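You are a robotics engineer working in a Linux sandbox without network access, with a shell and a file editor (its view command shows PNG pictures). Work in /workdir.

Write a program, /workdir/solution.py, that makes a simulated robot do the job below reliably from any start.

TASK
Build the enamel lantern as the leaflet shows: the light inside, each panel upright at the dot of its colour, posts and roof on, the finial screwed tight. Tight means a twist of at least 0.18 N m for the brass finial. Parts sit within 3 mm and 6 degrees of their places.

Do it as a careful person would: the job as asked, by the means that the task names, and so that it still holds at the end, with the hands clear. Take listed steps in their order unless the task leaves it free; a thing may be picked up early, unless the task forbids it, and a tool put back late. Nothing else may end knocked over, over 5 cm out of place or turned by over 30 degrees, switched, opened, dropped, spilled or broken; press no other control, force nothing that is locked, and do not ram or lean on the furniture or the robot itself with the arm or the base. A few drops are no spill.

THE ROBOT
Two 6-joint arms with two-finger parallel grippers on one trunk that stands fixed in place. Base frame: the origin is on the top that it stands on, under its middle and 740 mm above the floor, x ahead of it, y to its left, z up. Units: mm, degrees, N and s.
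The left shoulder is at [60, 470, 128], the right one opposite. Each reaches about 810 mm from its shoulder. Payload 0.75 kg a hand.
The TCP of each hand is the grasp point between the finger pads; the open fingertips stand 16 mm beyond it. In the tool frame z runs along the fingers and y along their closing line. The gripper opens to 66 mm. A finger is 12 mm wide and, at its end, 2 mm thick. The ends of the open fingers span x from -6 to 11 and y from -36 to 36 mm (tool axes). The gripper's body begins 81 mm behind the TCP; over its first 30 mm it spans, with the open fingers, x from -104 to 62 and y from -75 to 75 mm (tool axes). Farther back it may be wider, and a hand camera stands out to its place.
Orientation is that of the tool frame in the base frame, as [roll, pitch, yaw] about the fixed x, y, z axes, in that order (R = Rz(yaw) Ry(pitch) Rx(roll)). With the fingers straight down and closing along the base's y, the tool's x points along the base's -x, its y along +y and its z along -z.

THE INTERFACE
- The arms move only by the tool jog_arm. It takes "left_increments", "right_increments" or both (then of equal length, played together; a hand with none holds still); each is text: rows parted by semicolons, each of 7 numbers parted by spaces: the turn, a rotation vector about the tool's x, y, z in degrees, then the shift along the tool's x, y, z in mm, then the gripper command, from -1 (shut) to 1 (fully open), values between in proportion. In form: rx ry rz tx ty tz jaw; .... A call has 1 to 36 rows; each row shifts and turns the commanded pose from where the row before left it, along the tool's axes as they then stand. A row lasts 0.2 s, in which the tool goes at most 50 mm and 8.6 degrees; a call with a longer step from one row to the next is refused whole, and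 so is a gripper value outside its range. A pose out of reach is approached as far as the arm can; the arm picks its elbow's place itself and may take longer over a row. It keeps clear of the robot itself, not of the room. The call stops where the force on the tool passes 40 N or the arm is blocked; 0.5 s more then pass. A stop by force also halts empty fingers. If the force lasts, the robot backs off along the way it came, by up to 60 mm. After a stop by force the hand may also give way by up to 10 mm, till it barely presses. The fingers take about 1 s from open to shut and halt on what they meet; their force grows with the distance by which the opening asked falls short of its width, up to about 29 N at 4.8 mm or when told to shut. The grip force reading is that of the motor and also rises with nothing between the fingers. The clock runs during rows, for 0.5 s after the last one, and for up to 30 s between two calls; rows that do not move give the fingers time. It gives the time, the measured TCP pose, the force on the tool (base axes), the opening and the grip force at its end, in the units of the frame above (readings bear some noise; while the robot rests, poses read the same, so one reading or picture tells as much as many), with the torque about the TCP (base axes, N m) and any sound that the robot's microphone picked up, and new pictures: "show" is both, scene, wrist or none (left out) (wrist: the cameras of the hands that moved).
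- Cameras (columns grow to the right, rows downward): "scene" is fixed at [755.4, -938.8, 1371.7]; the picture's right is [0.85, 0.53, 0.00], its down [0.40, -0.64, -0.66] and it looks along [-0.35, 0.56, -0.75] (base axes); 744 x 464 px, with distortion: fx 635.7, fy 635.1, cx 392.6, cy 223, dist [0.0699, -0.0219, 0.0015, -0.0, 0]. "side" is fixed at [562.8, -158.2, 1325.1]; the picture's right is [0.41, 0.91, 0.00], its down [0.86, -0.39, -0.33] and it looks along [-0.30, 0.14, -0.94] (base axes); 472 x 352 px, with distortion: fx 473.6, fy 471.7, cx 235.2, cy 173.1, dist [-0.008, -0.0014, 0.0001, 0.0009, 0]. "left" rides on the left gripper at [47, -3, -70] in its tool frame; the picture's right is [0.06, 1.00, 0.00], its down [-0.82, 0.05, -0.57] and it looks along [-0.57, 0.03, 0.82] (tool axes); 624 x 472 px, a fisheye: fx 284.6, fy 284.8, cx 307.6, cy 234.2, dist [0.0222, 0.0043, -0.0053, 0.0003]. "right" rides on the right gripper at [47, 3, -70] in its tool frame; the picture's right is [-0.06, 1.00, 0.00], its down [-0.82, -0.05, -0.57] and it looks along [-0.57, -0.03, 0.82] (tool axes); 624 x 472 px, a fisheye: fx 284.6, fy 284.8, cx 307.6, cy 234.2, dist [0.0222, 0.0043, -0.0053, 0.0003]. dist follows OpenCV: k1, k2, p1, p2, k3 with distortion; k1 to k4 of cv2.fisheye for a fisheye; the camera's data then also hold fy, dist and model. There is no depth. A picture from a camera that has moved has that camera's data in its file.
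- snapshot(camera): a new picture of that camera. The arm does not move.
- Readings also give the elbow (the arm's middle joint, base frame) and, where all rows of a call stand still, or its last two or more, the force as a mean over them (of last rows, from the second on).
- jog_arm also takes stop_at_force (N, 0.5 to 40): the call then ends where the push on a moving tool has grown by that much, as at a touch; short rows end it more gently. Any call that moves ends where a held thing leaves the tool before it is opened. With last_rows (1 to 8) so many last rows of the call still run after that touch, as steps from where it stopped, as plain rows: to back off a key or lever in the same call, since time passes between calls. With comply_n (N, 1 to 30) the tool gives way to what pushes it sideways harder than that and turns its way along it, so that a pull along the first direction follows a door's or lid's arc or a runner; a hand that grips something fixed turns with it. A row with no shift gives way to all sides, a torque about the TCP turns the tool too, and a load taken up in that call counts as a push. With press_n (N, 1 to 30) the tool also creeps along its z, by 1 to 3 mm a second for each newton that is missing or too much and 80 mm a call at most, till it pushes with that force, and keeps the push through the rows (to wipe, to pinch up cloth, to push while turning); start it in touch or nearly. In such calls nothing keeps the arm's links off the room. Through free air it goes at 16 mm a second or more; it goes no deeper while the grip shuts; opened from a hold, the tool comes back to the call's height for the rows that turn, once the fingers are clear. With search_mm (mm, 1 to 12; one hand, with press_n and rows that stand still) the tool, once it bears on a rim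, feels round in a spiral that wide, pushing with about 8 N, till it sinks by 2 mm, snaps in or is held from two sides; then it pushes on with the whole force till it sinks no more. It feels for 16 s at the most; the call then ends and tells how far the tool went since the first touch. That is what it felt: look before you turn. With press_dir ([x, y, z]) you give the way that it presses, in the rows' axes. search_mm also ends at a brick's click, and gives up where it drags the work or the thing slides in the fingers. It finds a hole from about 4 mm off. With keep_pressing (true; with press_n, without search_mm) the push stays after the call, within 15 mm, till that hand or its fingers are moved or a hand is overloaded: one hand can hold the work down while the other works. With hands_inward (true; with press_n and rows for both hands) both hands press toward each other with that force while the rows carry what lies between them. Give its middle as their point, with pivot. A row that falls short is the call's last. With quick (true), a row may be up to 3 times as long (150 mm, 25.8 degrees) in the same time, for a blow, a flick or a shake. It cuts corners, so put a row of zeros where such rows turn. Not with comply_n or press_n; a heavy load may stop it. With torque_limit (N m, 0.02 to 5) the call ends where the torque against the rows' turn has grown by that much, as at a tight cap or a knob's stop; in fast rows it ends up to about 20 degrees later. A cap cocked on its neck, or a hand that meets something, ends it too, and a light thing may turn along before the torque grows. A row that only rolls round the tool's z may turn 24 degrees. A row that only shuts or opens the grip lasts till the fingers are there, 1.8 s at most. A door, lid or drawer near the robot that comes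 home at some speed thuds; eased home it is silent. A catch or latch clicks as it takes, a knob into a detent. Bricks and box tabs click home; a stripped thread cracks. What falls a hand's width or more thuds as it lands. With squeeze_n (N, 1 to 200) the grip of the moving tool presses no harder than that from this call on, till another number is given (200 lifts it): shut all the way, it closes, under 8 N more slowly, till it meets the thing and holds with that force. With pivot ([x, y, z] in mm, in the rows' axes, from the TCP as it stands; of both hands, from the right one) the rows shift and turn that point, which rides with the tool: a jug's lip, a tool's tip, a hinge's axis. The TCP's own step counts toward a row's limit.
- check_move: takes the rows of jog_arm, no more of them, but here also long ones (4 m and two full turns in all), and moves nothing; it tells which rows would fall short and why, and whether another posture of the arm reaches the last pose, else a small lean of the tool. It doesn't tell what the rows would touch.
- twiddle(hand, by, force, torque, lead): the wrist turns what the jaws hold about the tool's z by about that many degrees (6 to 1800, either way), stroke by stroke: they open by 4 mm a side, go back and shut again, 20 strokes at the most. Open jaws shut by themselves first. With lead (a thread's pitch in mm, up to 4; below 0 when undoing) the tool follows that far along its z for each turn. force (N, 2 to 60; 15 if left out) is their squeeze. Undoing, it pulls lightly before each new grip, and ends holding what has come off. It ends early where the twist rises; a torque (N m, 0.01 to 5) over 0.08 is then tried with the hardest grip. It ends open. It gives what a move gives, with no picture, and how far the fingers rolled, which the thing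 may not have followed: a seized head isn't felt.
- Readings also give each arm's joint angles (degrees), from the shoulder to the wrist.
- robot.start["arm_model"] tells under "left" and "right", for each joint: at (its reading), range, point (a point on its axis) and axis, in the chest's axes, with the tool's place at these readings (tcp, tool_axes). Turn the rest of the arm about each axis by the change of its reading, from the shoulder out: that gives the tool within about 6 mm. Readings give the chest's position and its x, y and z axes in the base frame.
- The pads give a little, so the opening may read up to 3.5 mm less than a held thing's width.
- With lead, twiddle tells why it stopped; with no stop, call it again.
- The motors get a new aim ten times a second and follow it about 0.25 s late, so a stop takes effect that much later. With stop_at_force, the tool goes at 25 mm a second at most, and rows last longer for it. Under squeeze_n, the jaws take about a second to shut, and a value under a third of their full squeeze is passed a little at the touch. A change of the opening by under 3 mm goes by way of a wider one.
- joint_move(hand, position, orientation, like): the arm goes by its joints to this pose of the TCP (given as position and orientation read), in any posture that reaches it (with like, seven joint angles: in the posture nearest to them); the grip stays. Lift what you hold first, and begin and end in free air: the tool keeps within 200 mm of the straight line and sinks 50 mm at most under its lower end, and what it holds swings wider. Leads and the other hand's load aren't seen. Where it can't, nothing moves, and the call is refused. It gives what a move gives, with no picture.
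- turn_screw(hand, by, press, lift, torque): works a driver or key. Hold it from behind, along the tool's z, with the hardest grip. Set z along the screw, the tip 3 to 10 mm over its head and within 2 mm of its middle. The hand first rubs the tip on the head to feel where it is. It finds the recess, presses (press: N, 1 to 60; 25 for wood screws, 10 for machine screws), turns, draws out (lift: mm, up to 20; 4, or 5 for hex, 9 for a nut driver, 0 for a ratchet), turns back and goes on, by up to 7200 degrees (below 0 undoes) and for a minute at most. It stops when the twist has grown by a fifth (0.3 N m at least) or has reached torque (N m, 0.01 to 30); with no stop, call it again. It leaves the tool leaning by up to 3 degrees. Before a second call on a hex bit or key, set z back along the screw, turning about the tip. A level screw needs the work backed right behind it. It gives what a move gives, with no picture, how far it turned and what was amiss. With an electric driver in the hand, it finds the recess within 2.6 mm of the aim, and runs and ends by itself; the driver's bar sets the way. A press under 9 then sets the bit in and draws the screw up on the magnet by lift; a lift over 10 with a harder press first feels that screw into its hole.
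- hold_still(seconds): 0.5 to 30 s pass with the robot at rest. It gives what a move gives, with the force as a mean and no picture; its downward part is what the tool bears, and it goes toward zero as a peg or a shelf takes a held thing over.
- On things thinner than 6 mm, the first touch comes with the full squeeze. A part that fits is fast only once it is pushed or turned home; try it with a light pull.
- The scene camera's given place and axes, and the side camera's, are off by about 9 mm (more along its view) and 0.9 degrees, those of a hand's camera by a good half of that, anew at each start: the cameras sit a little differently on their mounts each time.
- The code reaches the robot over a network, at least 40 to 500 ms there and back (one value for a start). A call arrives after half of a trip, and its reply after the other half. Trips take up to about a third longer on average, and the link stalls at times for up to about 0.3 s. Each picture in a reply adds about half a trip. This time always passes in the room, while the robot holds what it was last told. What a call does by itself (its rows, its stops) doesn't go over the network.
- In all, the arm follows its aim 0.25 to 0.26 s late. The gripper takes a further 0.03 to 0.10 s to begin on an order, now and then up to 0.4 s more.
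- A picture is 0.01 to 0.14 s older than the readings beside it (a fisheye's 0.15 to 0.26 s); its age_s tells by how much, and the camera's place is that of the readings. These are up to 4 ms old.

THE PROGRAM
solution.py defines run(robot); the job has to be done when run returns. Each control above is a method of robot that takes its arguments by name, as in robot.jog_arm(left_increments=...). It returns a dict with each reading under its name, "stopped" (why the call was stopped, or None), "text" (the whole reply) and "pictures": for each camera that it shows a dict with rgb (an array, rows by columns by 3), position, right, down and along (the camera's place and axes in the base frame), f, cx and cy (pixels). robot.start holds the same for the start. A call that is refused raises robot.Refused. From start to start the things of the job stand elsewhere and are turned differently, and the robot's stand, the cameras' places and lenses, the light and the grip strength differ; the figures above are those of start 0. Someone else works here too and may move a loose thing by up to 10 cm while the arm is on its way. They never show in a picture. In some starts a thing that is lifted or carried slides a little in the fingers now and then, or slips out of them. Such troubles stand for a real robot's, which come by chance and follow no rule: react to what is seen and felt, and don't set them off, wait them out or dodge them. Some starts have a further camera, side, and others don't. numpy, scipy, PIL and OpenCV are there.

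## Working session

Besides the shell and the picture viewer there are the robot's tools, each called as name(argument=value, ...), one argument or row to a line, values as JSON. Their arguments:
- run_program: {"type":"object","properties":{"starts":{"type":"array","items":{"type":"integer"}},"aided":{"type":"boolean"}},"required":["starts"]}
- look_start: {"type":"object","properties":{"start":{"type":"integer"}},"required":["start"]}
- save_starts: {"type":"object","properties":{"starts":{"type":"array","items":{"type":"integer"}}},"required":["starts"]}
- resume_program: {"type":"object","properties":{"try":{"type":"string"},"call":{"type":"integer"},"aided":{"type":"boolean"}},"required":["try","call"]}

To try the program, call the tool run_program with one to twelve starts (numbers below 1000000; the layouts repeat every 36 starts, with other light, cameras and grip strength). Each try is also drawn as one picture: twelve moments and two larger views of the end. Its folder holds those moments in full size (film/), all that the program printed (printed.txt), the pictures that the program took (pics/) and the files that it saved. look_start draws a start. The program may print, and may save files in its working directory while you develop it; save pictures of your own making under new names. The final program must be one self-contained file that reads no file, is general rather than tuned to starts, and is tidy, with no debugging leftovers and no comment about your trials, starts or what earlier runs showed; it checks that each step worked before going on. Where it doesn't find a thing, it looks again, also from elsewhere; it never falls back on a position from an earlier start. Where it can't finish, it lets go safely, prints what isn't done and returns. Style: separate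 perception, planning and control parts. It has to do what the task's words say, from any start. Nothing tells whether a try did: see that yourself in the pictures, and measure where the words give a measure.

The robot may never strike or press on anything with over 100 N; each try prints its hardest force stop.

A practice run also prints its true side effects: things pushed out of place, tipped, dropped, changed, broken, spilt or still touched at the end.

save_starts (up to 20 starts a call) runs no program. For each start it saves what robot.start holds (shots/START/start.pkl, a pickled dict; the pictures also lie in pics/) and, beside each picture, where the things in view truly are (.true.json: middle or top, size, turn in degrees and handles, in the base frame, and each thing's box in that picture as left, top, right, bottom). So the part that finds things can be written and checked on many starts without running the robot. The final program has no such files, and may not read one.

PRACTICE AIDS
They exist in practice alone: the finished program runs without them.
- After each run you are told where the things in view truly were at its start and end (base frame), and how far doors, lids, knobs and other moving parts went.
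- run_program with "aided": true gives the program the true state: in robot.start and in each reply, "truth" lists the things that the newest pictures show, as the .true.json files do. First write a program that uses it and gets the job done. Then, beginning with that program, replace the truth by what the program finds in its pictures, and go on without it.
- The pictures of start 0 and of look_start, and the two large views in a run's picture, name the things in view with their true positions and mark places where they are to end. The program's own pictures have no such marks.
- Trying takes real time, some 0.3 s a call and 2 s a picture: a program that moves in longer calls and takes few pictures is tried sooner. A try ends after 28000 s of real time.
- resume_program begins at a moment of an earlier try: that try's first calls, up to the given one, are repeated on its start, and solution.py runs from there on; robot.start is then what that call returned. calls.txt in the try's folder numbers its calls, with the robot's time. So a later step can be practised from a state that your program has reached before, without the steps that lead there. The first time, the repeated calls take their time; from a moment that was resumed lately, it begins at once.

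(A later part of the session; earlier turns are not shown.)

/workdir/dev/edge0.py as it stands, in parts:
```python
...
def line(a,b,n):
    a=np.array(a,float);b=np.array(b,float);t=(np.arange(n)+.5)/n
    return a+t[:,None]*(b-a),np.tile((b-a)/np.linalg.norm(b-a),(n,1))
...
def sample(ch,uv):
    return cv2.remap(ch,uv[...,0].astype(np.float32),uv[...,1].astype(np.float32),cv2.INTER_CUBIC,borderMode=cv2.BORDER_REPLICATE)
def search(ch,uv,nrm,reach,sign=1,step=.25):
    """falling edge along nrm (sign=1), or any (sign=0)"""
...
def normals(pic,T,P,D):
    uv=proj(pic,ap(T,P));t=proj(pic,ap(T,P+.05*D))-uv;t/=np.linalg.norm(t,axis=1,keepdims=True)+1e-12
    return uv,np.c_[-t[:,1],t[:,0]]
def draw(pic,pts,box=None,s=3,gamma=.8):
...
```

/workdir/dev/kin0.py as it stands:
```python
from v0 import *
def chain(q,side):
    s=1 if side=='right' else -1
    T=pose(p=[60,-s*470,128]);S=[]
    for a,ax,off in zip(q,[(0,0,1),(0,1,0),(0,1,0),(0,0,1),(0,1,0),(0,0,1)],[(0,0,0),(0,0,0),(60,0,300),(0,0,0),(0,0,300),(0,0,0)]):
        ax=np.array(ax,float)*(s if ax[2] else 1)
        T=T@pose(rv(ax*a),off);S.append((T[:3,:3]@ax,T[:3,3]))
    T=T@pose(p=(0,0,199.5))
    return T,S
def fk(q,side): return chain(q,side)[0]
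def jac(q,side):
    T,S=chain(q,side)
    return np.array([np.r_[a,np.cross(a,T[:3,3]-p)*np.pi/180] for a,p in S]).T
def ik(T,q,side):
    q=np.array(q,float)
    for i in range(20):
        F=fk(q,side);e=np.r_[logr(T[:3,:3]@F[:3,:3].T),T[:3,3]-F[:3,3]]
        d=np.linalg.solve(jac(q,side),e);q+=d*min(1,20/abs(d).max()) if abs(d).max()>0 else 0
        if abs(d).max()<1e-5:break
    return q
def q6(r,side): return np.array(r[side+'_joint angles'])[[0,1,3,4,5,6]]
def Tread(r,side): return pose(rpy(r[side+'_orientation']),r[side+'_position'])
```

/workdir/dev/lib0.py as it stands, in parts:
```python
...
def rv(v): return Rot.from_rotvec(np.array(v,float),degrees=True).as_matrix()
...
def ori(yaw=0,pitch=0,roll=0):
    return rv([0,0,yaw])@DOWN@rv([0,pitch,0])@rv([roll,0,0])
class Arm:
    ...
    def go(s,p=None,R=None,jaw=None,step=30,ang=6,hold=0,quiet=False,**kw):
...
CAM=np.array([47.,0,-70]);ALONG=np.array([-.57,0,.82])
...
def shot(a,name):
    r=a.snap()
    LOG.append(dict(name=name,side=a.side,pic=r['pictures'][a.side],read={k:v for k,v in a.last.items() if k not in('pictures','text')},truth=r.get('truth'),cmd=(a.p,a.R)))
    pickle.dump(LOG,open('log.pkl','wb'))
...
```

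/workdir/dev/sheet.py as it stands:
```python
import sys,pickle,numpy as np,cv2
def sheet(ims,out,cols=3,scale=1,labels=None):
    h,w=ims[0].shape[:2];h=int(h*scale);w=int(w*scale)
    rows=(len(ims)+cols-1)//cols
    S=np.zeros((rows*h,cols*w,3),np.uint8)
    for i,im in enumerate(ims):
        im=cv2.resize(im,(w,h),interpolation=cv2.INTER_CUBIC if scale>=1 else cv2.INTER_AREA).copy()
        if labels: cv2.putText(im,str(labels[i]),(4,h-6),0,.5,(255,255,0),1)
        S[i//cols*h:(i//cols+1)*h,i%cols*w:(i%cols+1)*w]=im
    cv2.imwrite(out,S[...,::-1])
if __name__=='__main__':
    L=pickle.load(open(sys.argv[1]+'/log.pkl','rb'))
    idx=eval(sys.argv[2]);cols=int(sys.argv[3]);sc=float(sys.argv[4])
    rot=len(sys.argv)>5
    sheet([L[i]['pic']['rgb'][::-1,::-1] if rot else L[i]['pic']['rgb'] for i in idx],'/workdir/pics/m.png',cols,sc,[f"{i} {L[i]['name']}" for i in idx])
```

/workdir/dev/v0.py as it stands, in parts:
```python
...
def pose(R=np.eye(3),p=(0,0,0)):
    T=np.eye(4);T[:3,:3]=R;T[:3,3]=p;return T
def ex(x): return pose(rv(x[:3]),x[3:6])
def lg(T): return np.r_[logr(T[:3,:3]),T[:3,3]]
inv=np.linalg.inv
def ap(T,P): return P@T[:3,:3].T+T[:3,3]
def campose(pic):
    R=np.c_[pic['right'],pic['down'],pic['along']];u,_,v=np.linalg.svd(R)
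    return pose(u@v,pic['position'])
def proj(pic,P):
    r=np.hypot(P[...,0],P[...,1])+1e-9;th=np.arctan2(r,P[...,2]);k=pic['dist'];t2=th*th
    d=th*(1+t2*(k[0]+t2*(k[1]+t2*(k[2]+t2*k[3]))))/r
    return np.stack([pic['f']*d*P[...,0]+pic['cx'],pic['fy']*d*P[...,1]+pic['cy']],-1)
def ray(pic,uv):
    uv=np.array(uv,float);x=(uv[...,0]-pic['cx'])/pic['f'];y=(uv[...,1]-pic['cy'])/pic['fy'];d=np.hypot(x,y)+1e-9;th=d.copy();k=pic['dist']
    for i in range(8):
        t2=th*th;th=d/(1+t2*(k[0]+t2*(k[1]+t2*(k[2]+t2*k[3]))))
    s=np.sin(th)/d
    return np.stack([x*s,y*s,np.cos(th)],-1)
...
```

run_program(
  starts=[11,3,20],
)

```text
start 11: the program ran to its end; ended at 190 s after 73 calls; force stops 0; side effects: none; picture: runs/006_start11/film.png
truly, at the start (base frame, mm): lantern base middle [223.0, -21.0, 94.0], turned 89.0 degrees; blue crane panel middle [200.0, -280.0, 67.0], turned 90.0 degrees; teal pine panel middle [125.0, -190.0, 67.0], turned 90.0 degrees; yellow blossom panel middle [50.0, -280.0, 67.0], turned 90.0 degrees; blue crane panel middle [50.0, -190.0, 67.0], turned 90.0 degrees; teal pine panel middle [200.0, -190.0, 67.0], turned 90.0 degrees; yellow blossom panel middle [125.0, -280.0, 67.0], turned 90.0 degrees; red lantern post middle [95.0, 195.0, 63.0], turned 90.0 degrees; red lantern post middle [95.0, 255.0, 63.0], turned 90.0 degrees; red lantern post middle [95.0, 315.0, 63.0], turned 90.0 degrees; red lantern post middle [40.0, 195.0, 63.0], turned 90.0 degrees; red lantern post middle [40.0, 255.0, 63.0], turned 90.0 degrees; red lantern post middle [40.0, 315.0, 63.0], turned 90.0 degrees; cream ring light middle [329.0, -293.0, 23.0], turned -121.0 degrees; green lantern roof middle [238.0, 259.0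, 34.0], turned 162.0 degrees; brass finial middle [342.0, -199.0, 20.0], turned -15.0 degrees
truly, at the end (base frame, mm): lantern base middle [223.0, -21.0, 94.0], turned 89.0 degrees; blue crane panel middle [200.0, -280.0, 67.0], turned 90.0 degrees; teal pine panel middle [125.0, -190.0, 67.0], turned 90.0 degrees; yellow blossom panel middle [50.0, -280.0, 67.0], turned 90.0 degrees; blue crane panel middle [50.0, -190.0, 67.0], turned 90.0 degrees; teal pine panel middle [200.0, -190.0, 67.0], turned 90.0 degrees; yellow blossom panel middle [125.0, -280.0, 67.0], turned 90.0 degrees; red lantern post middle [95.0, 195.0, 63.0], turned 90.0 degrees; red lantern post middle [95.0, 255.0, 63.0], turned 90.0 degrees; red lantern post middle [95.0, 315.0, 63.0], turned 90.0 degrees; red lantern post middle [40.0, 195.0, 63.0], turned 90.0 degrees; red lantern post middle [40.0, 255.0, 63.0], turned 90.0 degrees; red lantern post middle [40.0, 315.0, 63.0], turned 90.0 degrees; cream ring light middle [329.0, -293.0, 23.0], turned -121.0 degrees; green lantern roof middle [238.0, 259.0, 34.0], turned 162.0 degrees; brass finial middle [342.0, -199.0, 20.0], turned -15.0 degrees
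right t 2.0 cmd [ 270. -100.  310.] err [ 0.3 -2.6  0.2] [-0.12 -0.19 -0.5 ] F [-4.8, -8.4, -6.8] q [60.3, 17.2, 0.0, 50.7, -0.1, 112.2, 30.7] open 65.9
down5 mean [-0.98  2.83 -4.88] sd [0.31 0.17 0.49] q [ 0.43  1.   -0.53 -0.2   0.2   0.25] [0.03 0.07 0.18 0.02 0.13 0.03]
down2 mean [-0.89  2.33 -4.73] sd [0.13 0.13 0.22] q [ 0.4   0.87 -0.36 -0.21  0.14  0.22] [0.03 0.06 0.1  0.03 0.08 0.02]
down1row mean [-1.02  2.05 -4.4 ] sd [0.15 0.51 0.34] q [ 0.42  0.88 -0.44 -0.26  0.25  0.31] [0.02 0.1  0.15 0.03 0.07 0.03]
joint1 mean [-2.92 -0.84 -9.17] sd [0.26 0.7  0.37] q [ 0.43  0.9   0.52 -0.22  0.3   0.39] [0.05 0.17 0.23 0.05 0.18 0.07]
joint4 mean [-2.97 -0.69 -8.82] sd [0.54 0.42 0.38] q [ 0.43  0.78  0.64 -0.19  0.17  0.2 ] [0.08 0.06 0.13 0.07 0.09 0.09]
dither8 mean [-0.25  0.15 -2.57] sd [0.77 0.51 0.47] q [ 0.18  0.18  0.26 -0.21 -0.12  0.07] [0.1  0.07 0.13 0.08 0.14 0.1 ]
dither16 mean [-0.43  0.02 -2.11] sd [0.68 0.52 1.38] q [ 0.17  0.17  0.18 -0.18 -0.04  0.02] [0.03 0.15 0.1  0.08 0.15 0.12]
ditherslow mean [ 0.13 -0.32 -0.79] sd [0.81 0.96 0.75] q [ 0.17  0.23 -0.19 -0.32  0.22  0.17] [0.09 0.2  0.27 0.09 0.13 0.05]
ditherconst mean [0.37 0.33 0.35] sd [0.44 0.46 1.57] q [ 0.33  0.43 -0.73 -0.54  0.47  0.04] [0.07 0.1  0.3  0.13 0.15 0.1 ]

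start 3: the program ran to its end; ended at 197 s after 73 calls; force stops 0; side effects: none; picture: runs/006_start3/film.png
truly, at the start (base frame, mm): lantern base middle [216.0, 5.0, 94.0], turned -80.0 degrees; blue crane panel middle [200.0, -280.0, 67.0], turned 90.0 degrees; teal pine panel middle [125.0, -190.0, 67.0], turned 90.0 degrees; yellow blossom panel middle [50.0, -280.0, 67.0], turned 90.0 degrees; blue crane panel middle [50.0, -190.0, 67.0], turned 90.0 degrees; teal pine panel middle [200.0, -190.0, 67.0], turned 90.0 degrees; yellow blossom panel middle [125.0, -280.0, 67.0], turned 90.0 degrees; red lantern post middle [95.0, 195.0, 63.0], turned 90.0 degrees; red lantern post middle [95.0, 255.0, 63.0], turned 90.0 degrees; red lantern post middle [95.0, 315.0, 63.0], turned 90.0 degrees; red lantern post middle [40.0, 195.0, 63.0], turned 90.0 degrees; red lantern post middle [40.0, 255.0, 63.0], turned 90.0 degrees; red lantern post middle [40.0, 315.0, 63.0], turned 90.0 degrees; cream ring light middle [324.0, -261.0, 25.0], turned -4.0 degrees; green lantern roof middle [254.0, 250.0, 34.0], turned -174.0 degrees; brass finial middle [310.0, -105.0, 12.0], turned 124.0 degrees
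truly, at the end (base frame, mm): lantern base middle [216.0, 5.0, 94.0], turned -80.0 degrees; blue crane panel middle [200.0, -280.0, 67.0], turned 90.0 degrees; teal pine panel middle [125.0, -190.0, 67.0], turned 90.0 degrees; yellow blossom panel middle [50.0, -280.0, 67.0], turned 90.0 degrees; blue crane panel middle [50.0, -190.0, 67.0], turned 90.0 degrees; teal pine panel middle [200.0, -190.0, 67.0], turned 90.0 degrees; yellow blossom panel middle [125.0, -280.0, 67.0], turned 90.0 degrees; red lantern post middle [95.0, 195.0, 63.0], turned 90.0 degrees; red lantern post middle [95.0, 255.0, 63.0], turned 90.0 degrees; red lantern post middle [95.0, 315.0, 63.0], turned 90.0 degrees; red lantern post middle [40.0, 195.0, 63.0], turned 90.0 degrees; red lantern post middle [40.0, 255.0, 63.0], turned 90.0 degrees; red lantern post middle [40.0, 315.0, 63.0], turned 90.0 degrees; cream ring light middle [324.0, -261.0, 25.0], turned -4.0 degrees; green lantern roof middle [254.0, 250.0, 34.0], turned -174.0 degrees; brass finial middle [310.0, -105.0, 12.0], turned 124.0 degrees
right t 2.1 cmd [ 270. -100.  310.] err [ 0.1 -3.2  1.8] [ 0.05 -0.09 -0.3 ] F [-4.8, -7.8, -7.0] q [60.2, 17.1, 0.0, 50.5, -0.1, 112.3, 30.4] open 65.8
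down5 mean [-0.35  2.52 -4.43] sd [0.21 0.48 0.37] q [ 0.24  0.82 -0.34 -0.05  0.03  0.11] [0.04 0.13 0.23 0.02 0.12 0.04]
down2 mean [-0.22  2.06 -4.36] sd [0.56 0.47 0.3 ] q [ 0.19  0.76 -0.28 -0.04  0.05  0.07] [0.06 0.16 0.29 0.03 0.14 0.06]
down1row mean [-0.98  1.87 -5.06] sd [0.31 0.39 0.91] q [ 0.26  0.54  0.21 -0.04 -0.22  0.15] [0.06 0.08 0.25 0.03 0.18 0.05]
joint1 mean [-2.75 -0.84 -7.79] sd [0.96 0.65 1.22] q [ 0.28  0.77  0.44 -0.02  0.3   0.41] [0.09 0.23 0.51 0.12 0.25 0.11]
joint4 mean [-2.37 -1.3  -7.98] sd [0.61 0.91 0.73] q [ 0.27  0.65  0.66 -0.12  0.16  0.09] [0.07 0.2  0.3  0.05 0.16 0.12]
dither8 mean [-0.12 -1.41 -0.72] sd [0.92 0.57 0.91] q [ 0.08 -0.05  0.22 -0.24  0.09  0.09] [0.13 0.1  0.15 0.09 0.15 0.09]
dither16 mean [ 0.05 -1.38 -0.68] sd [0.51 0.94 1.44] q [ 0.1  -0.05  0.21 -0.29  0.08 -0.03] [0.07 0.12 0.33 0.04 0.23 0.1 ]
ditherslow mean [0.09 0.08 0.13] sd [0.63 0.33 1.18] q [ 0.21  0.12 -0.2  -0.33  0.13  0.06] [0.07 0.19 0.2  0.17 0.22 0.1 ]
ditherconst mean [1.2  0.22 0.89] sd [1.15 0.79 1.9 ] q [ 0.27  0.48 -0.92 -0.59  0.55  0.05] [0.14 0.18 0.51 0.12 0.35 0.17]

start 20: the program ran to its end; ended at 188 s after 73 calls; force stops 0; side effects: none; picture: runs/006_start20/film.png
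truly, at the start (base frame, mm): lantern base middle [228.0, -21.0, 94.0], turned 172.0 degrees; blue crane panel middle [201.0, -274.0, 67.0], turned 88.0 degrees; teal pine panel middle [129.0, -182.0, 67.0], turned 88.0 degrees; yellow blossom panel middle [51.0, -269.0, 67.0], turned 88.0 degrees; blue crane panel middle [54.0, -179.0, 67.0], turned 88.0 degrees; teal pine panel middle [204.0, -184.0, 67.0], turned 88.0 degrees; yellow blossom panel middle [126.0, -272.0, 67.0], turned 88.0 degrees; red lantern post middle [95.0, 195.0, 63.0], turned 90.0 degrees; red lantern post middle [95.0, 255.0, 63.0], turned 90.0 degrees; red lantern post middle [95.0, 315.0, 63.0], turned 90.0 degrees; red lantern post middle [40.0, 195.0, 63.0], turned 90.0 degrees; red lantern post middle [40.0, 255.0, 63.0], turned 90.0 degrees; red lantern post middle [40.0, 315.0, 63.0], turned 90.0 degrees; cream ring light middle [321.0, -340.0, 19.0], turned -38.0 degrees; green lantern roof middle [220.0, 255.0, 34.0], turned 90.0 degrees; brass finial middle [248.0, -149.0, 30.0], turned 162.0 degrees
truly, at the end (base frame, mm): lantern base middle [228.0, -21.0, 94.0], turned 172.0 degrees; blue crane panel middle [201.0, -274.0, 67.0], turned 88.0 degrees; teal pine panel middle [129.0, -182.0, 67.0], turned 88.0 degrees; yellow blossom panel middle [51.0, -269.0, 67.0], turned 88.0 degrees; blue crane panel middle [54.0, -179.0, 67.0], turned 88.0 degrees; teal pine panel middle [204.0, -184.0, 67.0], turned 88.0 degrees; yellow blossom panel middle [126.0, -272.0, 67.0], turned 88.0 degrees; red lantern post middle [95.0, 195.0, 63.0], turned 90.0 degrees; red lantern post middle [95.0, 255.0, 63.0], turned 90.0 degrees; red lantern post middle [95.0, 315.0, 63.0],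 turned 90.0 degrees; red lantern post middle [40.0, 195.0, 63.0], turned 90.0 degrees; red lantern post middle [40.0, 255.0, 63.0], turned 90.0 degrees; red lantern post middle [40.0, 315.0, 63.0], turned 90.0 degrees; cream ring light middle [321.0, -340.0, 19.0], turned -38.0 degrees; green lantern roof middle [220.0, 255.0, 34.0], turned 90.0 degrees; brass finial middle [248.0, -149.0, 30.0], turned 162.0 degrees
right t 2.0 cmd [ 270. -100.  310.] err [ 1.1 -1.6 -0.6] [-0.26 -0.15 -0.5 ] F [1.6, 0.9, 0.4] q [60.3, 17.6, 0.0, 50.3, -0.2, 112.3, 30.6] open 66.0
down5 mean [-0.82  3.13 -4.41] sd [0.22 0.29 0.24] q [ 0.49  0.88 -0.44 -0.29  0.06  0.27] [0.04 0.11 0.19 0.01 0.12 0.05]
down2 mean [-0.51  2.76 -4.45] sd [0.24 0.28 0.26] q [ 0.45  0.82 -0.34 -0.32  0.01  0.23] [0.03 0.06 0.11 0.03 0.08 0.03]
down1row mean [-1.04  2.36 -4.66] sd [0.44 0.4  0.43] q [ 0.47  0.66 -0.06 -0.3  -0.09  0.26] [0.06 0.11 0.23 0.   0.13 0.06]
joint1 mean [-4.   -1.41 -9.85] sd [0.44 0.37 0.3 ] q [ 0.48  0.66  1.04 -0.15  0.1   0.45] [0.14 0.08 0.14 0.16 0.13 0.08]
joint4 mean [-3.14 -1.01 -8.94] sd [0.39 0.65 0.65] q [ 0.48  0.79  0.65 -0.27  0.23  0.33] [0.07 0.09 0.17 0.09 0.13 0.08]
dither8 mean [-0.06 -0.62 -2.7 ] sd [0.6  0.9  0.59] q [ 0.21  0.19  0.26 -0.36 -0.01 -0.05] [0.05 0.08 0.17 0.08 0.21 0.09]
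dither16 mean [-0.28 -0.24 -1.69] sd [0.61 1.21 0.94] q [ 0.18  0.21  0.03 -0.25  0.09 -0.03] [0.06 0.11 0.2  0.07 0.29 0.09]
ditherslow mean [ 0.26 -1.09 -1.33] sd [0.41 0.66 1.  ] q [ 0.13  0.31 -0.2  -0.35  0.36  0.05] [0.03 0.13 0.21 0.08 0.23 0.1 ]
ditherconst mean [ 0.75  0.52 -0.08] sd [0.99 0.58 0.56] q [ 0.28  0.58 -0.87 -0.51  0.53  0.04] [0.07 0.12 0.14 0.08 0.16 0.1 ]
```

```bash
cd /workdir; ls -la --time-style=full-iso runs/006*/printed.txt runs/006*/solution.py
```

```text
-rw-r--r-- 1 agent agent 1278 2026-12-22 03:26:41.637996985 +0000 runs/006_start11/printed.txt
-rw-r--r-- 1 agent agent 1437 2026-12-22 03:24:04.699936513 +0000 runs/006_start11/solution.py
-rw-r--r-- 1 agent agent 1278 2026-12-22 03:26:44.281996872 +0000 runs/006_start20/printed.txt
-rw-r--r-- 1 agent agent 1437 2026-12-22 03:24:04.979568356 +0000 runs/006_start20/solution.py
-rw-r--r-- 1 agent agent 1275 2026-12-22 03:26:53.429996481 +0000 runs/006_start3/printed.txt
-rw-r--r-- 1 agent agent 1437 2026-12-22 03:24:05.958852145 +0000 runs/006_start3/solution.py
```

```bash
cd /workdir; cat > solution.py <<'E'
import sys,os
sys.path.insert(0,'/workdir/dev')
from lib0 import *
from kin0 import *
import io,contextlib
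def run(robot):
  with contextlib.redirect_stdout(open('out.txt','w')):
    A={s:Arm(robot,s) for s in('right','left')};rng=np.random.default_rng(1)
    B=np.array([t for t in robot.start['truth'] if 'base' in t['name']][0]['centre'],float);B[2]=25
    for s,g in(('right',-1),('left',1)):
        a=A[s];a.go(a.p+[0,0,60]);a.go([270,400*g,280],ori(0))
    for s,g in(('right',-1),('left',1)):
        a=A[s];n=0;poses=[]
        while len(poses)<34:
            p=np.array([rng.uniform(60,380),g*rng.uniform(-60,300),rng.uniform(130,290)])
            if np.hypot(p[0],p[1])<190: continue
            d=np.hypot(*(p-B)[:2])
            if d<75 and p[2]<225: continue
            if p[2]<170 and (d>130): continue
            R=ori(-g*rng.uniform(-60,190))@rv(np.r_[rng.normal(0,8),rng.normal(0,15),0]*(1 if p[2]>200 else .2))
            v=(B-p-R@CAM)@R;v/=np.linalg.norm(v)
            if v@(rv([0,14,0])@ALONG)<np.cos(np.radians(17)): continue
            q=ik(pose(R,p),[50,10,80,0,90,0],s)
            if abs(q[5])>170 or abs(q[3])>60 or q[4]>120 or q[2]<25: continue
            poses.append((q[5],p,R))
        poses.sort(key=lambda t:t[0])
        for k,(_,p,R) in enumerate(poses):
            if a.p[2]<240: a.go([*a.p[:2],250],quiet=True)
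            if Rot.from_matrix(a.R.T@R).magnitude()>2: a.go([280,150*g,280],ori(-g*40),quiet=True)
            a.go([*p[:2],max(p[2]+15,250)],R,jaw=[1,1,.5,0,-.5,1,-.8,-1][k%8],quiet=True,step=45,ang=8)
            a.go(p,R,hold=3);shot(a,'b')
        a.go([*a.p[:2],280]);a.go([270,400*g,280],a.R)
E
```

```text
(no output)
```

run_program(
  starts=[4,22,29],
  aided=true,
)

```text
start 4: the program ran to its end; ended at 371 s after 249 calls; force stops 0; side effects: none; picture: runs/007_start4/film.png
truly, at the start (base frame, mm): lantern base middle [278.0, -9.0, 94.0], turned 65.0 degrees; blue crane panel middle [200.0, -280.0, 67.0], turned 90.0 degrees; teal pine panel middle [125.0, -190.0, 67.0], turned 90.0 degrees; yellow blossom panel middle [50.0, -280.0, 67.0], turned 90.0 degrees; blue crane panel middle [50.0, -190.0, 67.0], turned 90.0 degrees; teal pine panel middle [200.0, -190.0, 67.0], turned 90.0 degrees; yellow blossom panel middle [125.0, -280.0, 67.0], turned 90.0 degrees; red lantern post middle [95.0, 195.0, 63.0], turned 90.0 degrees; red lantern post middle [95.0, 255.0, 63.0], turned 90.0 degrees; red lantern post middle [95.0, 315.0, 63.0], turned 90.0 degrees; red lantern post middle [40.0, 195.0, 63.0], turned 90.0 degrees; red lantern post middle [40.0, 255.0, 63.0], turned 90.0 degrees; red lantern post middle [40.0, 315.0, 63.0], turned 90.0 degrees; cream ring light middle [296.0, -363.0, 19.0], turned -105.0 degrees; green lantern roof middle [261.0, 280.0, 34.0], turned -5.0 degrees; brass finial middle [296.0, -162.0, 30.0], turned -134.0 degrees
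truly, at the end (base frame, mm): lantern base middle [278.0, -9.0, 94.0], turned 65.0 degrees; blue crane panel middle [200.0, -280.0, 67.0], turned 90.0 degrees; teal pine panel middle [125.0, -190.0, 67.0], turned 90.0 degrees; yellow blossom panel middle [50.0, -280.0, 67.0], turned 90.0 degrees; blue crane panel middle [50.0, -190.0, 67.0], turned 90.0 degrees; teal pine panel middle [200.0, -190.0, 67.0], turned 90.0 degrees; yellow blossom panel middle [125.0, -280.0, 67.0], turned 90.0 degrees; red lantern post middle [95.0, 195.0, 63.0], turned 90.0 degrees; red lantern post middle [95.0, 255.0, 63.0], turned 90.0 degrees; red lantern post middle [95.0, 315.0, 63.0], turned 90.0 degrees; red lantern post middle [40.0, 195.0, 63.0], turned 90.0 degrees; red lantern post middle [40.0, 255.0, 63.0], turned 90.0 degrees; red lantern post middle [40.0, 315.0, 63.0], turned 90.0 degrees; cream ring light middle [296.0, -363.0, 19.0], turned -105.0 degrees; green lantern roof middle [261.0, 280.0, 34.0], turned -5.0 degrees; brass finial middle [296.0, -162.0, 30.0], turned -134.0 degrees

start 22: the program ran to its end; ended at 320 s after 245 calls; force stops 0; side effects: none; picture: runs/007_start22/film.png
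truly, at the start (base frame, mm): lantern base middle [247.0, 18.0, 94.0], turned -98.0 degrees; blue crane panel middle [200.0, -280.0, 67.0], turned 90.0 degrees; teal pine panel middle [125.0, -190.0, 67.0], turned 90.0 degrees; yellow blossom panel middle [50.0, -280.0, 67.0], turned 90.0 degrees; blue crane panel middle [50.0, -190.0, 67.0], turned 90.0 degrees; teal pine panel middle [200.0, -190.0, 67.0], turned 90.0 degrees; yellow blossom panel middle [125.0, -280.0, 67.0], turned 90.0 degrees; red lantern post middle [95.0, 195.0, 63.0], turned 90.0 degrees; red lantern post middle [95.0, 255.0, 63.0], turned 90.0 degrees; red lantern post middle [95.0, 315.0, 63.0], turned 90.0 degrees; red lantern post middle [40.0, 195.0, 63.0], turned 90.0 degrees; red lantern post middle [40.0, 255.0, 63.0], turned 90.0 degrees; red lantern post middle [40.0, 315.0, 63.0], turned 90.0 degrees; cream ring light middle [326.0, -276.0, 24.0], turned -76.0 degrees; green lantern roof middle [241.0, 280.0, 34.0], turned 17.0 degrees; brass finial middle [257.0, -124.0, 20.0], turned -111.0 degrees
truly, at the end (base frame, mm): lantern base middle [247.0, 18.0, 94.0], turned -98.0 degrees; blue crane panel middle [200.0, -280.0, 67.0], turned 90.0 degrees; teal pine panel middle [125.0, -190.0, 67.0], turned 90.0 degrees; yellow blossom panel middle [50.0, -280.0, 67.0], turned 90.0 degrees; blue crane panel middle [50.0, -190.0, 67.0], turned 90.0 degrees; teal pine panel middle [200.0, -190.0, 67.0], turned 90.0 degrees; yellow blossom panel middle [125.0, -280.0, 67.0], turned 90.0 degrees; red lantern post middle [95.0, 195.0, 63.0], turned 90.0 degrees; red lantern post middle [95.0, 255.0, 63.0], turned 90.0 degrees; red lantern post middle [95.0, 315.0, 63.0], turned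 90.0 degrees; red lantern post middle [40.0, 195.0, 63.0], turned 90.0 degrees; red lantern post middle [40.0, 255.0, 63.0], turned 90.0 degrees; red lantern post middle [40.0, 315.0, 63.0], turned 90.0 degrees; cream ring light middle [326.0, -276.0, 24.0], turned -76.0 degrees; green lantern roof middle [241.0, 280.0, 34.0], turned 17.0 degrees; brass finial middle [257.0, -124.0, 20.0], turned -111.0 degrees

start 29: the program ran to its end; ended at 313 s after 241 calls; force stops 0; side effects: none; picture: runs/007_start29/film.png
truly, at the start (base frame, mm): lantern base middle [234.0, -4.0, 94.0], turned 24.0 degrees; blue crane panel middle [208.0, -270.0, 67.0], turned 91.0 degrees; teal pine panel middle [132.0, -182.0, 67.0], turned 91.0 degrees; yellow blossom panel middle [58.0, -273.0, 67.0], turned 91.0 degrees; blue crane panel middle [57.0, -183.0, 67.0], turned 91.0 degrees; teal pine panel middle [207.0, -180.0, 67.0], turned 91.0 degrees; yellow blossom panel middle [133.0, -272.0, 67.0], turned 91.0 degrees; red lantern post middle [95.0, 195.0, 63.0], turned 90.0 degrees; red lantern post middle [95.0, 255.0, 63.0], turned 90.0 degrees; red lantern post middle [95.0, 315.0, 63.0], turned 90.0 degrees; red lantern post middle [40.0, 195.0, 63.0], turned 90.0 degrees; red lantern post middle [40.0, 255.0, 63.0], turned 90.0 degrees; red lantern post middle [40.0, 315.0, 63.0], turned 90.0 degrees; cream ring light middle [308.0, -301.0, 29.0], turned 12.0 degrees; green lantern roof middle [242.0, 249.0, 34.0], turned -147.0 degrees; brass finial middle [347.0, -186.0, 14.0], turned 99.0 degrees
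truly, at the end (base frame, mm): lantern base middle [234.0, -4.0, 94.0], turned 24.0 degrees; blue crane panel middle [208.0, -270.0, 67.0], turned 91.0 degrees; teal pine panel middle [132.0, -182.0, 67.0], turned 91.0 degrees; yellow blossom panel middle [58.0, -273.0, 67.0], turned 91.0 degrees; blue crane panel middle [57.0, -183.0, 67.0], turned 91.0 degrees; teal pine panel middle [207.0, -180.0, 67.0], turned 91.0 degrees; yellow blossom panel middle [133.0, -272.0, 67.0], turned 91.0 degrees; red lantern post middle [95.0, 195.0, 63.0], turned 90.0 degrees; red lantern post middle [95.0, 255.0, 63.0], turned 90.0 degrees; red lantern post middle [95.0, 315.0, 63.0], turned 90.0 degrees; red lantern post middle [40.0, 195.0, 63.0], turned 90.0 degrees; red lantern post middle [40.0, 255.0, 63.0], turned 90.0 degrees; red lantern post middle [40.0, 315.0, 63.0], turned 90.0 degrees; cream ring light middle [308.0, -301.0, 29.0], turned 12.0 degrees; green lantern roof middle [242.0, 249.0, 34.0], turned -147.0 degrees; brass finial middle [347.0, -186.0, 14.0], turned 99.0 degrees
```

```bash
cd /workdir/dev; grep -c STOP ../runs/007*/out.txt; cat > t5.py <<'E'
from edge0 import *
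from sheet import sheet
L=pickle.load(open('/workdir/runs/007_start4/log.pkl','rb'))
ims=[]
for k in(0,3,7):
    S=[l for i,l in enumerate(L[:34]) if i%8==k or (k==0 and i%8 in(1,5))]
    print([l['read']['right_opening'] for l in S])
    m=np.percentile([l['pic']['rgb'] for l in S],70,axis=0).astype(np.uint8)
    c=draw(dict(rgb=m),[],(0,140,624,332),2,.45)
    for x in range(0,624,50): cv2.line(c,(2*x,0),(2*x,8),(255,0,0));cv2.putText(c,str(x),(2*x,20),0,.4,(255,0,0))
    for y in range(150,472,50): cv2.line(c,(0,2*(y-140)),(8,2*(y-140)),(255,0,0));cv2.putText(c,str(y),(10,2*(y-140)),0,.4,(255,0,0))
    ims.append(c)
sheet(ims,'/workdir/pics/m.png',1,1)
print({k:v for k,v in L[0]['pic'].items() if k!='rgb'})
E
python3 t5.py
```

```text
../runs/007_start22/out.txt:2
../runs/007_start29/out.txt:1
../runs/007_start4/out.txt:3
[66.1, 66.1, 65.8, 66.0, 66.0, 65.6, 66.0, 66.0, 65.6, 65.6, 65.6, 65.9, 65.8, 65.8]
[32.8, 32.7, 33.1, 32.5]
[0.0, 0.0, 0.2, 0.0]
{'position': array([ 380.6, -102.7,  279.3]), 'right': array([-0.18, -0.95, -0.24]), 'down': array([-0.85,  0.03,  0.53]), 'along': array([-0.5 ,  0.3 , -0.81]), 'f': 284.6, 'cx': 307.6, 'cy': 234.2, 'fy': 284.8, 'dist': array([ 0.02,  0.  , -0.01,  0.  ]), 'model': 'fisheye', 'age_s': 0.234}
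```

View /workdir/pics/m.png

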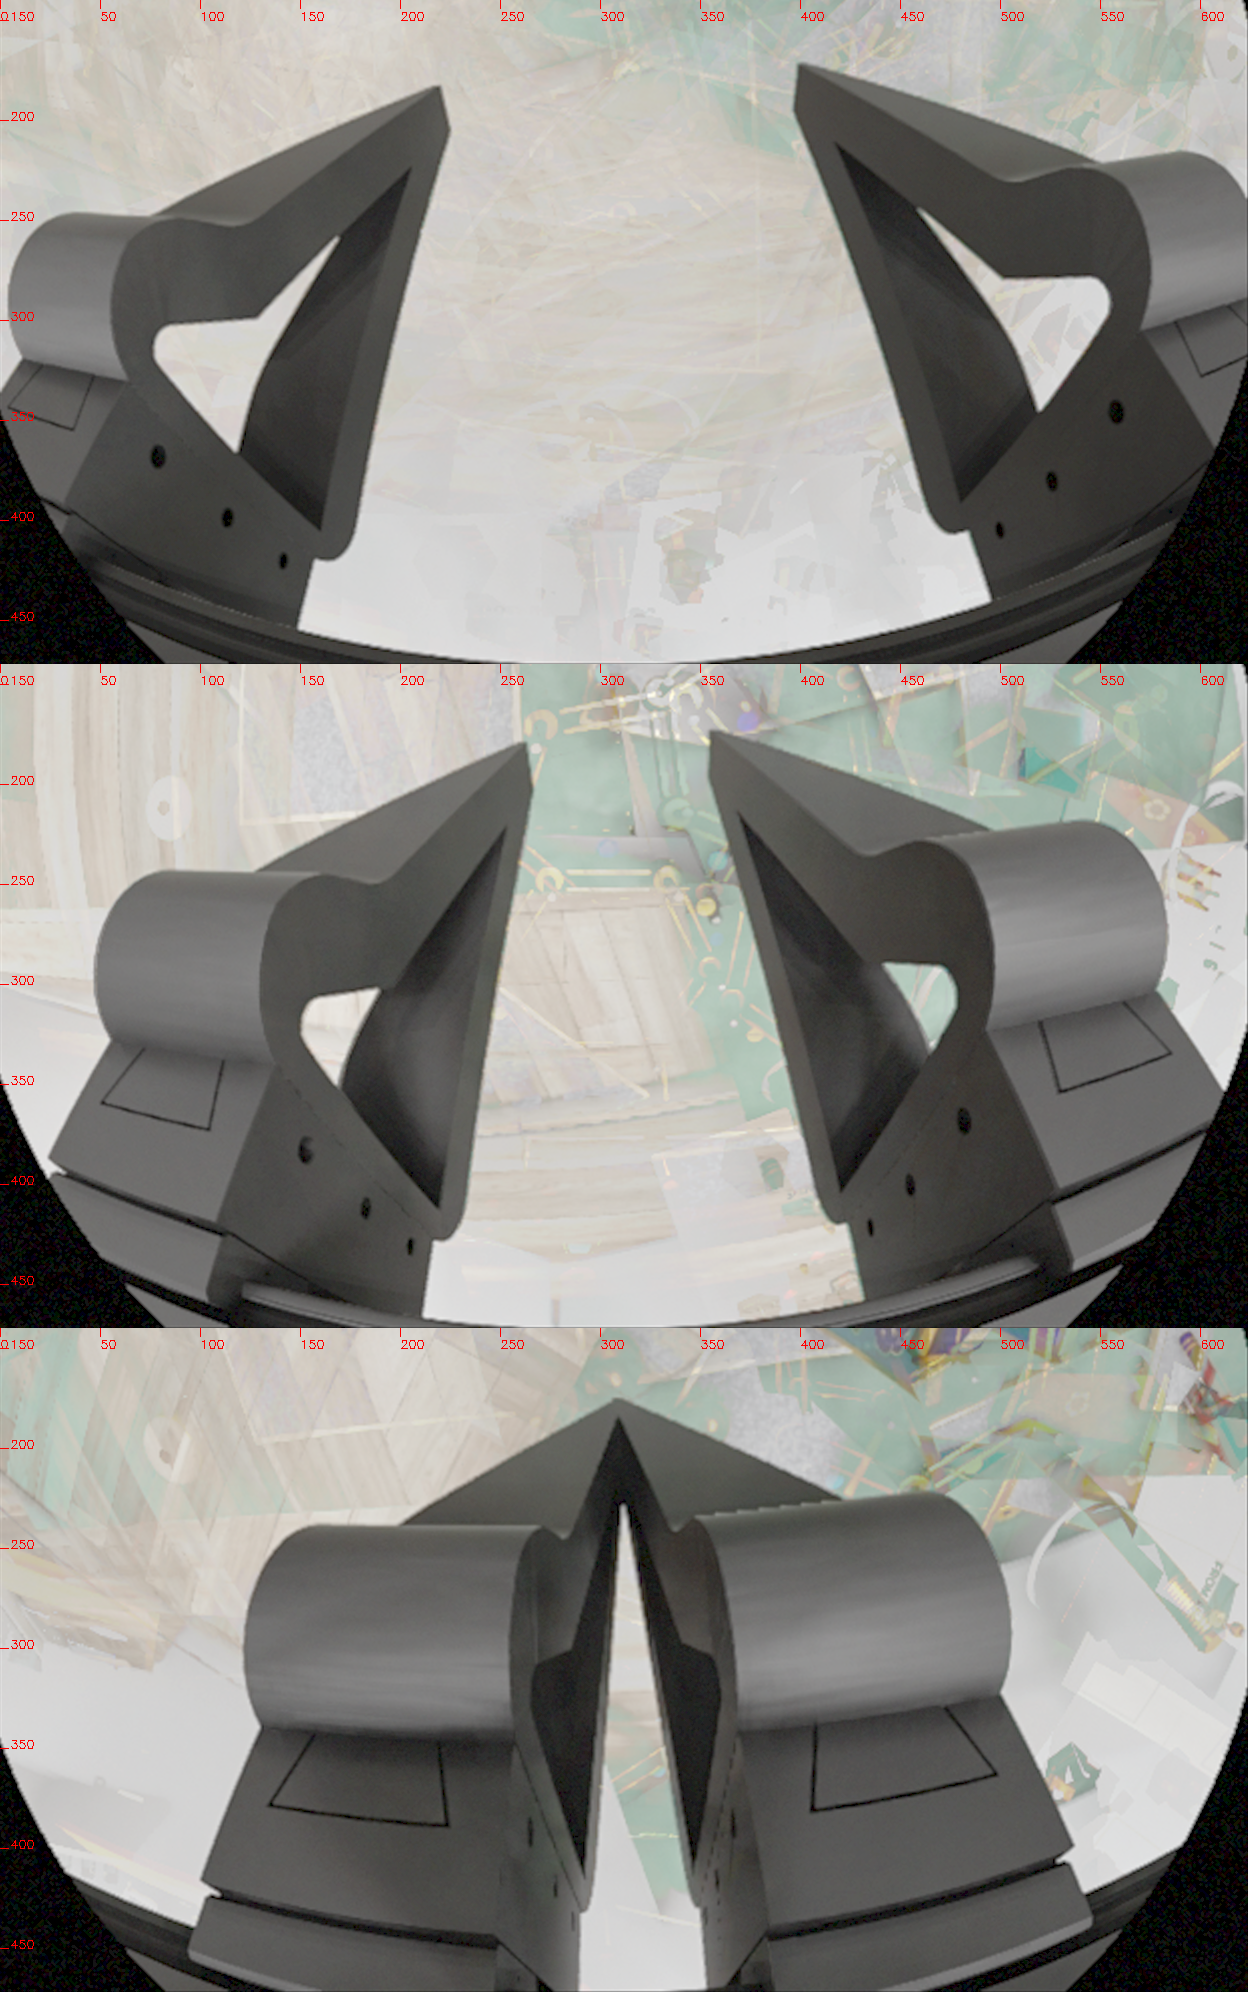

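```bash
cd /workdir/dev; cat > t6.py <<'E'
from edge0 import *
from kin0 import *
from sheet import sheet
from scipy.sparse import lil_matrix
# nominal mounts
M={}
for s in('left','right'):
    A=[]
    for n in range(40):
        d=pickle.load(open(f'../shots/{n}/start.pkl','rb'));A.append(inv(Tread(d,s))@campose(d['pictures'][s]))
        if s=='left' and n<6: print({k:np.round(v,4).tolist() for k,v in d['pictures'][s].items() if k in('f','fy','cx','cy','dist')})
    A=np.array(A);m=A.mean(0);u,_,v=np.linalg.svd(m[:3,:3]);m[:3,:3]=u@v;M[s]=m
    print(s,np.round(lg(m),3).tolist(),np.std([lg(inv(m)@a) for a in A],0))
pickle.dump(M,open('mount.pkl','wb'))
L=pickle.load(open('/workdir/runs/007_start4/log.pkl','rb'));pic=L[0]['pic']
# rough triangulation, left finger: (px at 66, px at 32.8, right px at 66)
pts={'A':[(220,183),(263,179),(399.5,171.5)],'B':[(225,205),(266.5,203),(397,195)],'C':[(177.5,410),(232.5,418),(465,398)],'K':[(121,253),(188,250),(508,231)],'H':[(128.5,298.5),(193,301),(501,278)],'D':[(161,405),(219,412),(480,391)]}
def res(x):
    T=inv(M['right']@ex(x[:6]));r=list(x[:3]/.3)+list(x[3:6]/3)
    for i,(k,v) in enumerate(pts.items()):
        P=x[6+3*i:9+3*i]
        for uv,(sg,o) in zip(v,[(-1,66),(-1,32.8),(1,66)]):
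            r+=list(proj(pic,ap(T,np.array([P[0],sg*(P[1]+o/2),P[2]])))-uv)
    r+=[(x[6]-11)*3,(x[8]-16)*3]
    return np.array(r)
o=least_squares(res,np.r_[np.zeros(6),np.tile([0,0,0],len(pts))]);print(o.x[:6],dict(zip(pts,o.x[6:].reshape(-1,3))),abs(o.fun).max())
E
python3 t6.py
```

```text
{'f': 284.6, 'cx': 307.6, 'cy': 234.2, 'fy': 284.8, 'dist': [0.0222, 0.0043, -0.0053, 0.0003]}
{'f': 284.6, 'cx': 307.6, 'cy': 234.2, 'fy': 284.8, 'dist': [0.0222, 0.0043, -0.0053, 0.0003]}
{'f': 284.6, 'cx': 307.6, 'cy': 234.2, 'fy': 284.8, 'dist': [0.0222, 0.0043, -0.0053, 0.0003]}
{'f': 284.6, 'cx': 307.6, 'cy': 234.2, 'fy': 284.8, 'dist': [0.0222, 0.0043, -0.0053, 0.0003]}
{'f': 284.6, 'cx': 307.6, 'cy': 234.2, 'fy': 284.8, 'dist': [0.0222, 0.0043, -0.0053, 0.0003]}
{'f': 284.6, 'cx': 307.6, 'cy': 234.2, 'fy': 284.8, 'dist': [0.0222, 0.0043, -0.0053, 0.0003]}
left [-28.075, -26.469, 83.624, 47.313, -2.751, -69.731] [0.06 0.07 0.06 0.35 0.44 0.22]
right [-26.877, -28.541, 90.202, 47.281, 2.61, -70.637] [0.05 0.06 0.06 1.05 1.   0.69]
[ 0.04  0.26  0.43 -1.63  0.26 -5.26] {'A': array([10.96, -0.63, 16.05]), 'B': array([-0.96,  0.77, 20.77]), 'C': array([-25.2 ,   7.07, -50.31]), 'K': array([ 20.52,   6.36, -35.69]), 'H': array([  9.59,   8.17, -38.26]), 'D': array([-18.43,   8.54, -51.55])} 1.9518744902468939
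```

```bash
cd /workdir/dev; cat > t7.py <<'E'
from edge0 import *
from kin0 import *
from sheet import sheet
from scipy.sparse import lil_matrix
M={};G=[]
for s in('left','right'):
    A=[]
    for r in(4,22,29):
        L=[l for l in pickle.load(open(f'../runs/007_start{r}/log.pkl','rb')) if l['side']==s]
        B=[inv(Tread(l['read'],s))@campose(l['pic']) for l in L];A+=B
        print(s,np.round(np.median([lg(a) for a in B],0),3),np.std([lg(a) for a in B],0))
        G.append((s,[(l['pic'],l['read'][s+'_opening']) for l in L if l['read'][s+'_opening']>10][::2]))
    M[s]=ex(np.median([lg(a) for a in A],0))
    for n in range(40):
        d=pickle.load(open(f'../shots/{n}/start.pkl','rb'));G.append((s,[(d['pictures'][s],d[s+'_opening'])]))
pickle.dump(M,open('mount.pkl','wb'))
# vertices: far base, tip far, tip near, outer tip, outer base, knuckle a,b, hole a,b,c,d
V=np.array([[-25,7,-50],[-1,.5,18],[9,0,16],[9,1.5,16],[19,24,-32],[28,16,-48],[28,24,-48],[4,3,-12],[9.6,8,-38],[14,8,-45],[-3,8,-52],[10,8,-52]],float)
V=np.load('V.npy') if False else V
L0=pickle.load(open('/workdir/runs/007_start4/log.pkl','rb'))[0]['pic'];T0=inv(M['right']@ex([0.04,0.26,0.43,-1.63,0.26,-5.26]))
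def lift(uv,plane):
    n,c=plane;T=inv(T0);d=T[:3,:3]@ray(L0,uv);o=T[:3,3];P=o+d*(c-n@o)/(n@d);return np.array([P[0],-P[1]-33,P[2]])
Y=lambda y:(np.array([0,-1.,0]),33+y);X=lambda x:(np.array([1.,0,0]),x)
V=np.array([lift((177.5,410),Y(7)),lift((225,205),Y(.3)),lift((220,183),Y(0)),lift((217,184),X(11)),lift((80,247),X(21)),lift((75,248),X(29)),lift((40,246),X(29)),lift((170,257.5),Y(5)),lift((128.5,298.5),Y(8)),lift((82,327),Y(8)),lift((118,365),Y(8))])
print(V)
SEG=[(0,1,16),(1,2,6),(3,4,16),(5,6,4),(7,8,6),(9,10,6)]
def model(V,o):
    P=[];D=[]
    for sg in(-1,1):
        W=(V+[0,o/2,0])*[1,sg,1]
        for a,b,n in SEG:
            p,d=line(W[a],W[b],n+2);P.append(p[1:-1]);D.append(d[1:-1]*sg)
    return np.vstack(P),np.vstack(D)
Ts=[];lum=lambda pic:np.log(pic['rgb'].astype(np.float32).mean(2)+15)
for s,ims in G:
    pic,o=ims[0];P,D=model(V,o);f=cv2.GaussianBlur(lum(pic),(0,0),1.5);x=np.array([0,0,0,0,0,0.])
    uv,n=normals(pic,inv(M[s]),P,D)
    for st,k in((1.5,8),(.5,3)):
        g=np.arange(-k,k+1)*st;c=np.stack(np.meshgrid(g,g,g),-1).reshape(-1,3)+x[3:]
        uv=proj(pic,ap(inv(M[s]),P)[None]-c[:,None])
        sc=np.clip(sample(f,uv+2*n)-sample(f,uv-2*n),-1,1).mean(1);x[3:]=c[sc.argmax()]
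    Ts.append(x.copy())
    if len(ims)>1:print(x,sc.max())
Ts=np.array(Ts);print(Ts.mean(0),Ts.std(0))
for it,reach in enumerate([5,4,3,2,2,1.5]):
    obs=[]
    for (s,ims),x in zip(G,Ts):
        ob=[]
        for pic,o in ims:
            uv,n=normals(pic,inv(M[s]@ex(x)),*model(V,o));d,st=search(-pic['rgb'].astype(np.float32).mean(2),uv,n,reach);ok=st>15
            ob.append((pic,o,ok,(uv+d[:,None]*n)[ok],n[ok]))
        obs.append(ob)
    def rr(V,s,x,ob): return np.concatenate([((proj(pic,ap(inv(M[s]@ex(x)),model(V,o)[0][ok]))-q)*n).sum(1) for pic,o,ok,q,n in ob])
    for gn in range(2):
        nv=V.size;H=np.zeros((nv+6*len(G),)*2);b=np.zeros(len(H));R=[]
        for j,((s,_),x,ob) in enumerate(zip(G,Ts,obs)):
            r=rr(V,s,x,ob);J=np.c_[np.array([(rr(V+.01*e.reshape(-1,3),s,x,ob)-r)/.01 for e in np.eye(nv)]).T,np.array([(rr(V,s,x+.01*e,ob)-r)/.01 for e in np.eye(6)]).T]
            w=1/(1+(r/(.2*reach))**2)/.5**2;ix=np.r_[np.arange(nv),nv+6*j+np.arange(6)]
            H[np.ix_(ix,ix)]+=J.T@(w[:,None]*J);b[ix]-=J.T@(w*r);pr=1/np.array([.4,.4,.4,3,3,3])**2
            H[ix[nv:],ix[nv:]]+=pr;b[ix[nv:]]-=pr*x;R.append(r)
        H[np.arange(nv),np.arange(nv)]+=.5
        d=np.linalg.solve(H,b);V=V+d[:nv].reshape(-1,3);Ts=Ts+d[nv:].reshape(-1,6)
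    print(np.median(abs(np.concatenate(R))),Ts.mean(0),Ts.std(0))
print(V.round(2).tolist());np.save('V.npy',V)
print([(g[0],t) for g,t in zip(G,Ts) if len(g[1])>1]);pickle.dump({(g[0],r):t for (g,t),r in zip([(g,t) for g,t in zip(G,Ts) if len(g[1])>1],[4,22,29]*2)},open('mounts7.pkl','wb'))
print(np.sort([np.median(abs(r)) for r in R])[-8:])
ims=[draw(G[j][1][k][0],[(proj(G[j][1][k][0],ap(inv(M[G[j][0]]@ex(Ts[j])),model(V,G[j][1][k][1])[0])),(255,0,0))],(0,150,624,300),2,.5) for j,k in((0,2),(50,0))]
sheet(ims,'/workdir/pics/m.png',1,1)
E
time python3 t7.py
```

```text
left [-28.02 -26.51  83.62  47.63  -2.81 -69.93] [0.07 0.08 0.04 0.24 0.28 0.19]
left [-28.09 -26.44  83.63  47.72  -2.63 -69.81] [0.04 0.04 0.03 0.47 0.43 0.18]
left [-28.11 -26.45  83.6   47.58  -2.52 -69.75] [0.05 0.04 0.03 0.43 0.33 0.17]
right [-26.88 -28.47  90.27  47.92   1.98 -70.5 ] [0.09 0.06 0.04 0.81 0.58 0.26]
right [-26.84 -28.55  90.19  48.61   3.07 -70.94] [0.04 0.04 0.03 0.78 1.27 0.29]
right [-26.84 -28.48  90.19  48.36   3.97 -70.93] [0.04 0.06 0.03 0.91 1.   0.3 ]
[[-24.44   7.   -50.01]
 [  0.75   0.3   19.8 ]
 [ 10.56   0.    19.07]
 [ 11.     0.63  17.41]
 [ 21.    21.93 -32.1 ]
 [ 29.     8.22 -43.76]
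 [ 29.    21.4  -42.37]
 [  7.8    5.   -20.54]
 [ 10.64   8.   -38.42]
 [ 17.86   8.   -52.59]
 [  4.5    8.   -52.16]]
[  0.    0.    0.   11.   -9.  -10.5] 0.10705833
[  0.    0.    0.   -6.  -11.   -6.5] 0.10400487
[0.  0.  0.  0.5 1.5 1.5] 0.099321015
[ 0.   0.   0.  -8.5  4.   2.5] 0.1483703
[ 0.  0.  0. -8. -1. 11.] 0.108732805
[ 0.  0.  0. 12.  3. 12.] 0.11065312
[ 0.    0.    0.   -1.41 -3.55  1.34] [0.   0.   0.   7.59 6.67 7.94]
0.8626426303068491 [ 0.    0.02 -0.01 -1.39 -0.35  0.23] [0.32 0.33 0.26 7.37 6.58 7.87]
0.5104743184465081 [-0.01  0.02  0.02 -1.28 -0.02  0.07] [0.36 0.41 0.32 7.23 6.47 7.79]
0.3407188461802866 [-0.01  0.01  0.02 -1.25  0.01  0.05] [0.33 0.4  0.33 7.15 6.39 7.76]
0.20706239376653307 [-0.01 -0.01  0.01 -1.21  0.01  0.02] [0.27 0.4  0.3  7.07 6.34 7.7 ]
0.19107184891249562 [-0.01 -0.02  0.01 -1.17  0.    0.01] [0.25 0.4  0.3  7.05 6.32 7.63]
0.14781903360944565 [-0.01 -0.01  0.01 -1.04 -0.01  0.02] [0.22 0.39 0.28 6.93 6.29 7.49]
[[-23.06, 5.96, -49.98], [-0.81, -0.17, 15.41], [10.93, 0.5, 16.58], [8.24, 0.55, 16.96], [21.0, 14.77, -35.29], [26.23, 8.46, -45.05], [30.55, 20.02, -51.52], [5.88, 4.23, -22.97], [7.85, 7.55, -39.81], [16.34, 7.66, -55.72], [5.79, 7.79, -55.67]]
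[('left', array([ -0.33,   0.26,  -0.46,  10.31,  -5.79, -11.53])), ('left', array([-0.53, -0.66, -0.33, -5.44, -7.6 , -7.36])), ('left', array([-0.06,  1.89,  0.15, -2.78,  4.9 ,  0.53])), ('right', array([ 0.26, -0.82,  0.1 , -7.16,  7.45,  0.91])), ('right', array([ 0.04, -1.68,  0.13, -5.63,  2.35,  9.46])), ('right', array([ 0.16,  0.68,  0.17, 10.94,  6.44, 10.47]))]
[0.29 0.38 0.38 0.39 0.41 0.46 0.6  0.61]
real	0m25.374s
user	0m24.482s
sys	0m0.971s
```

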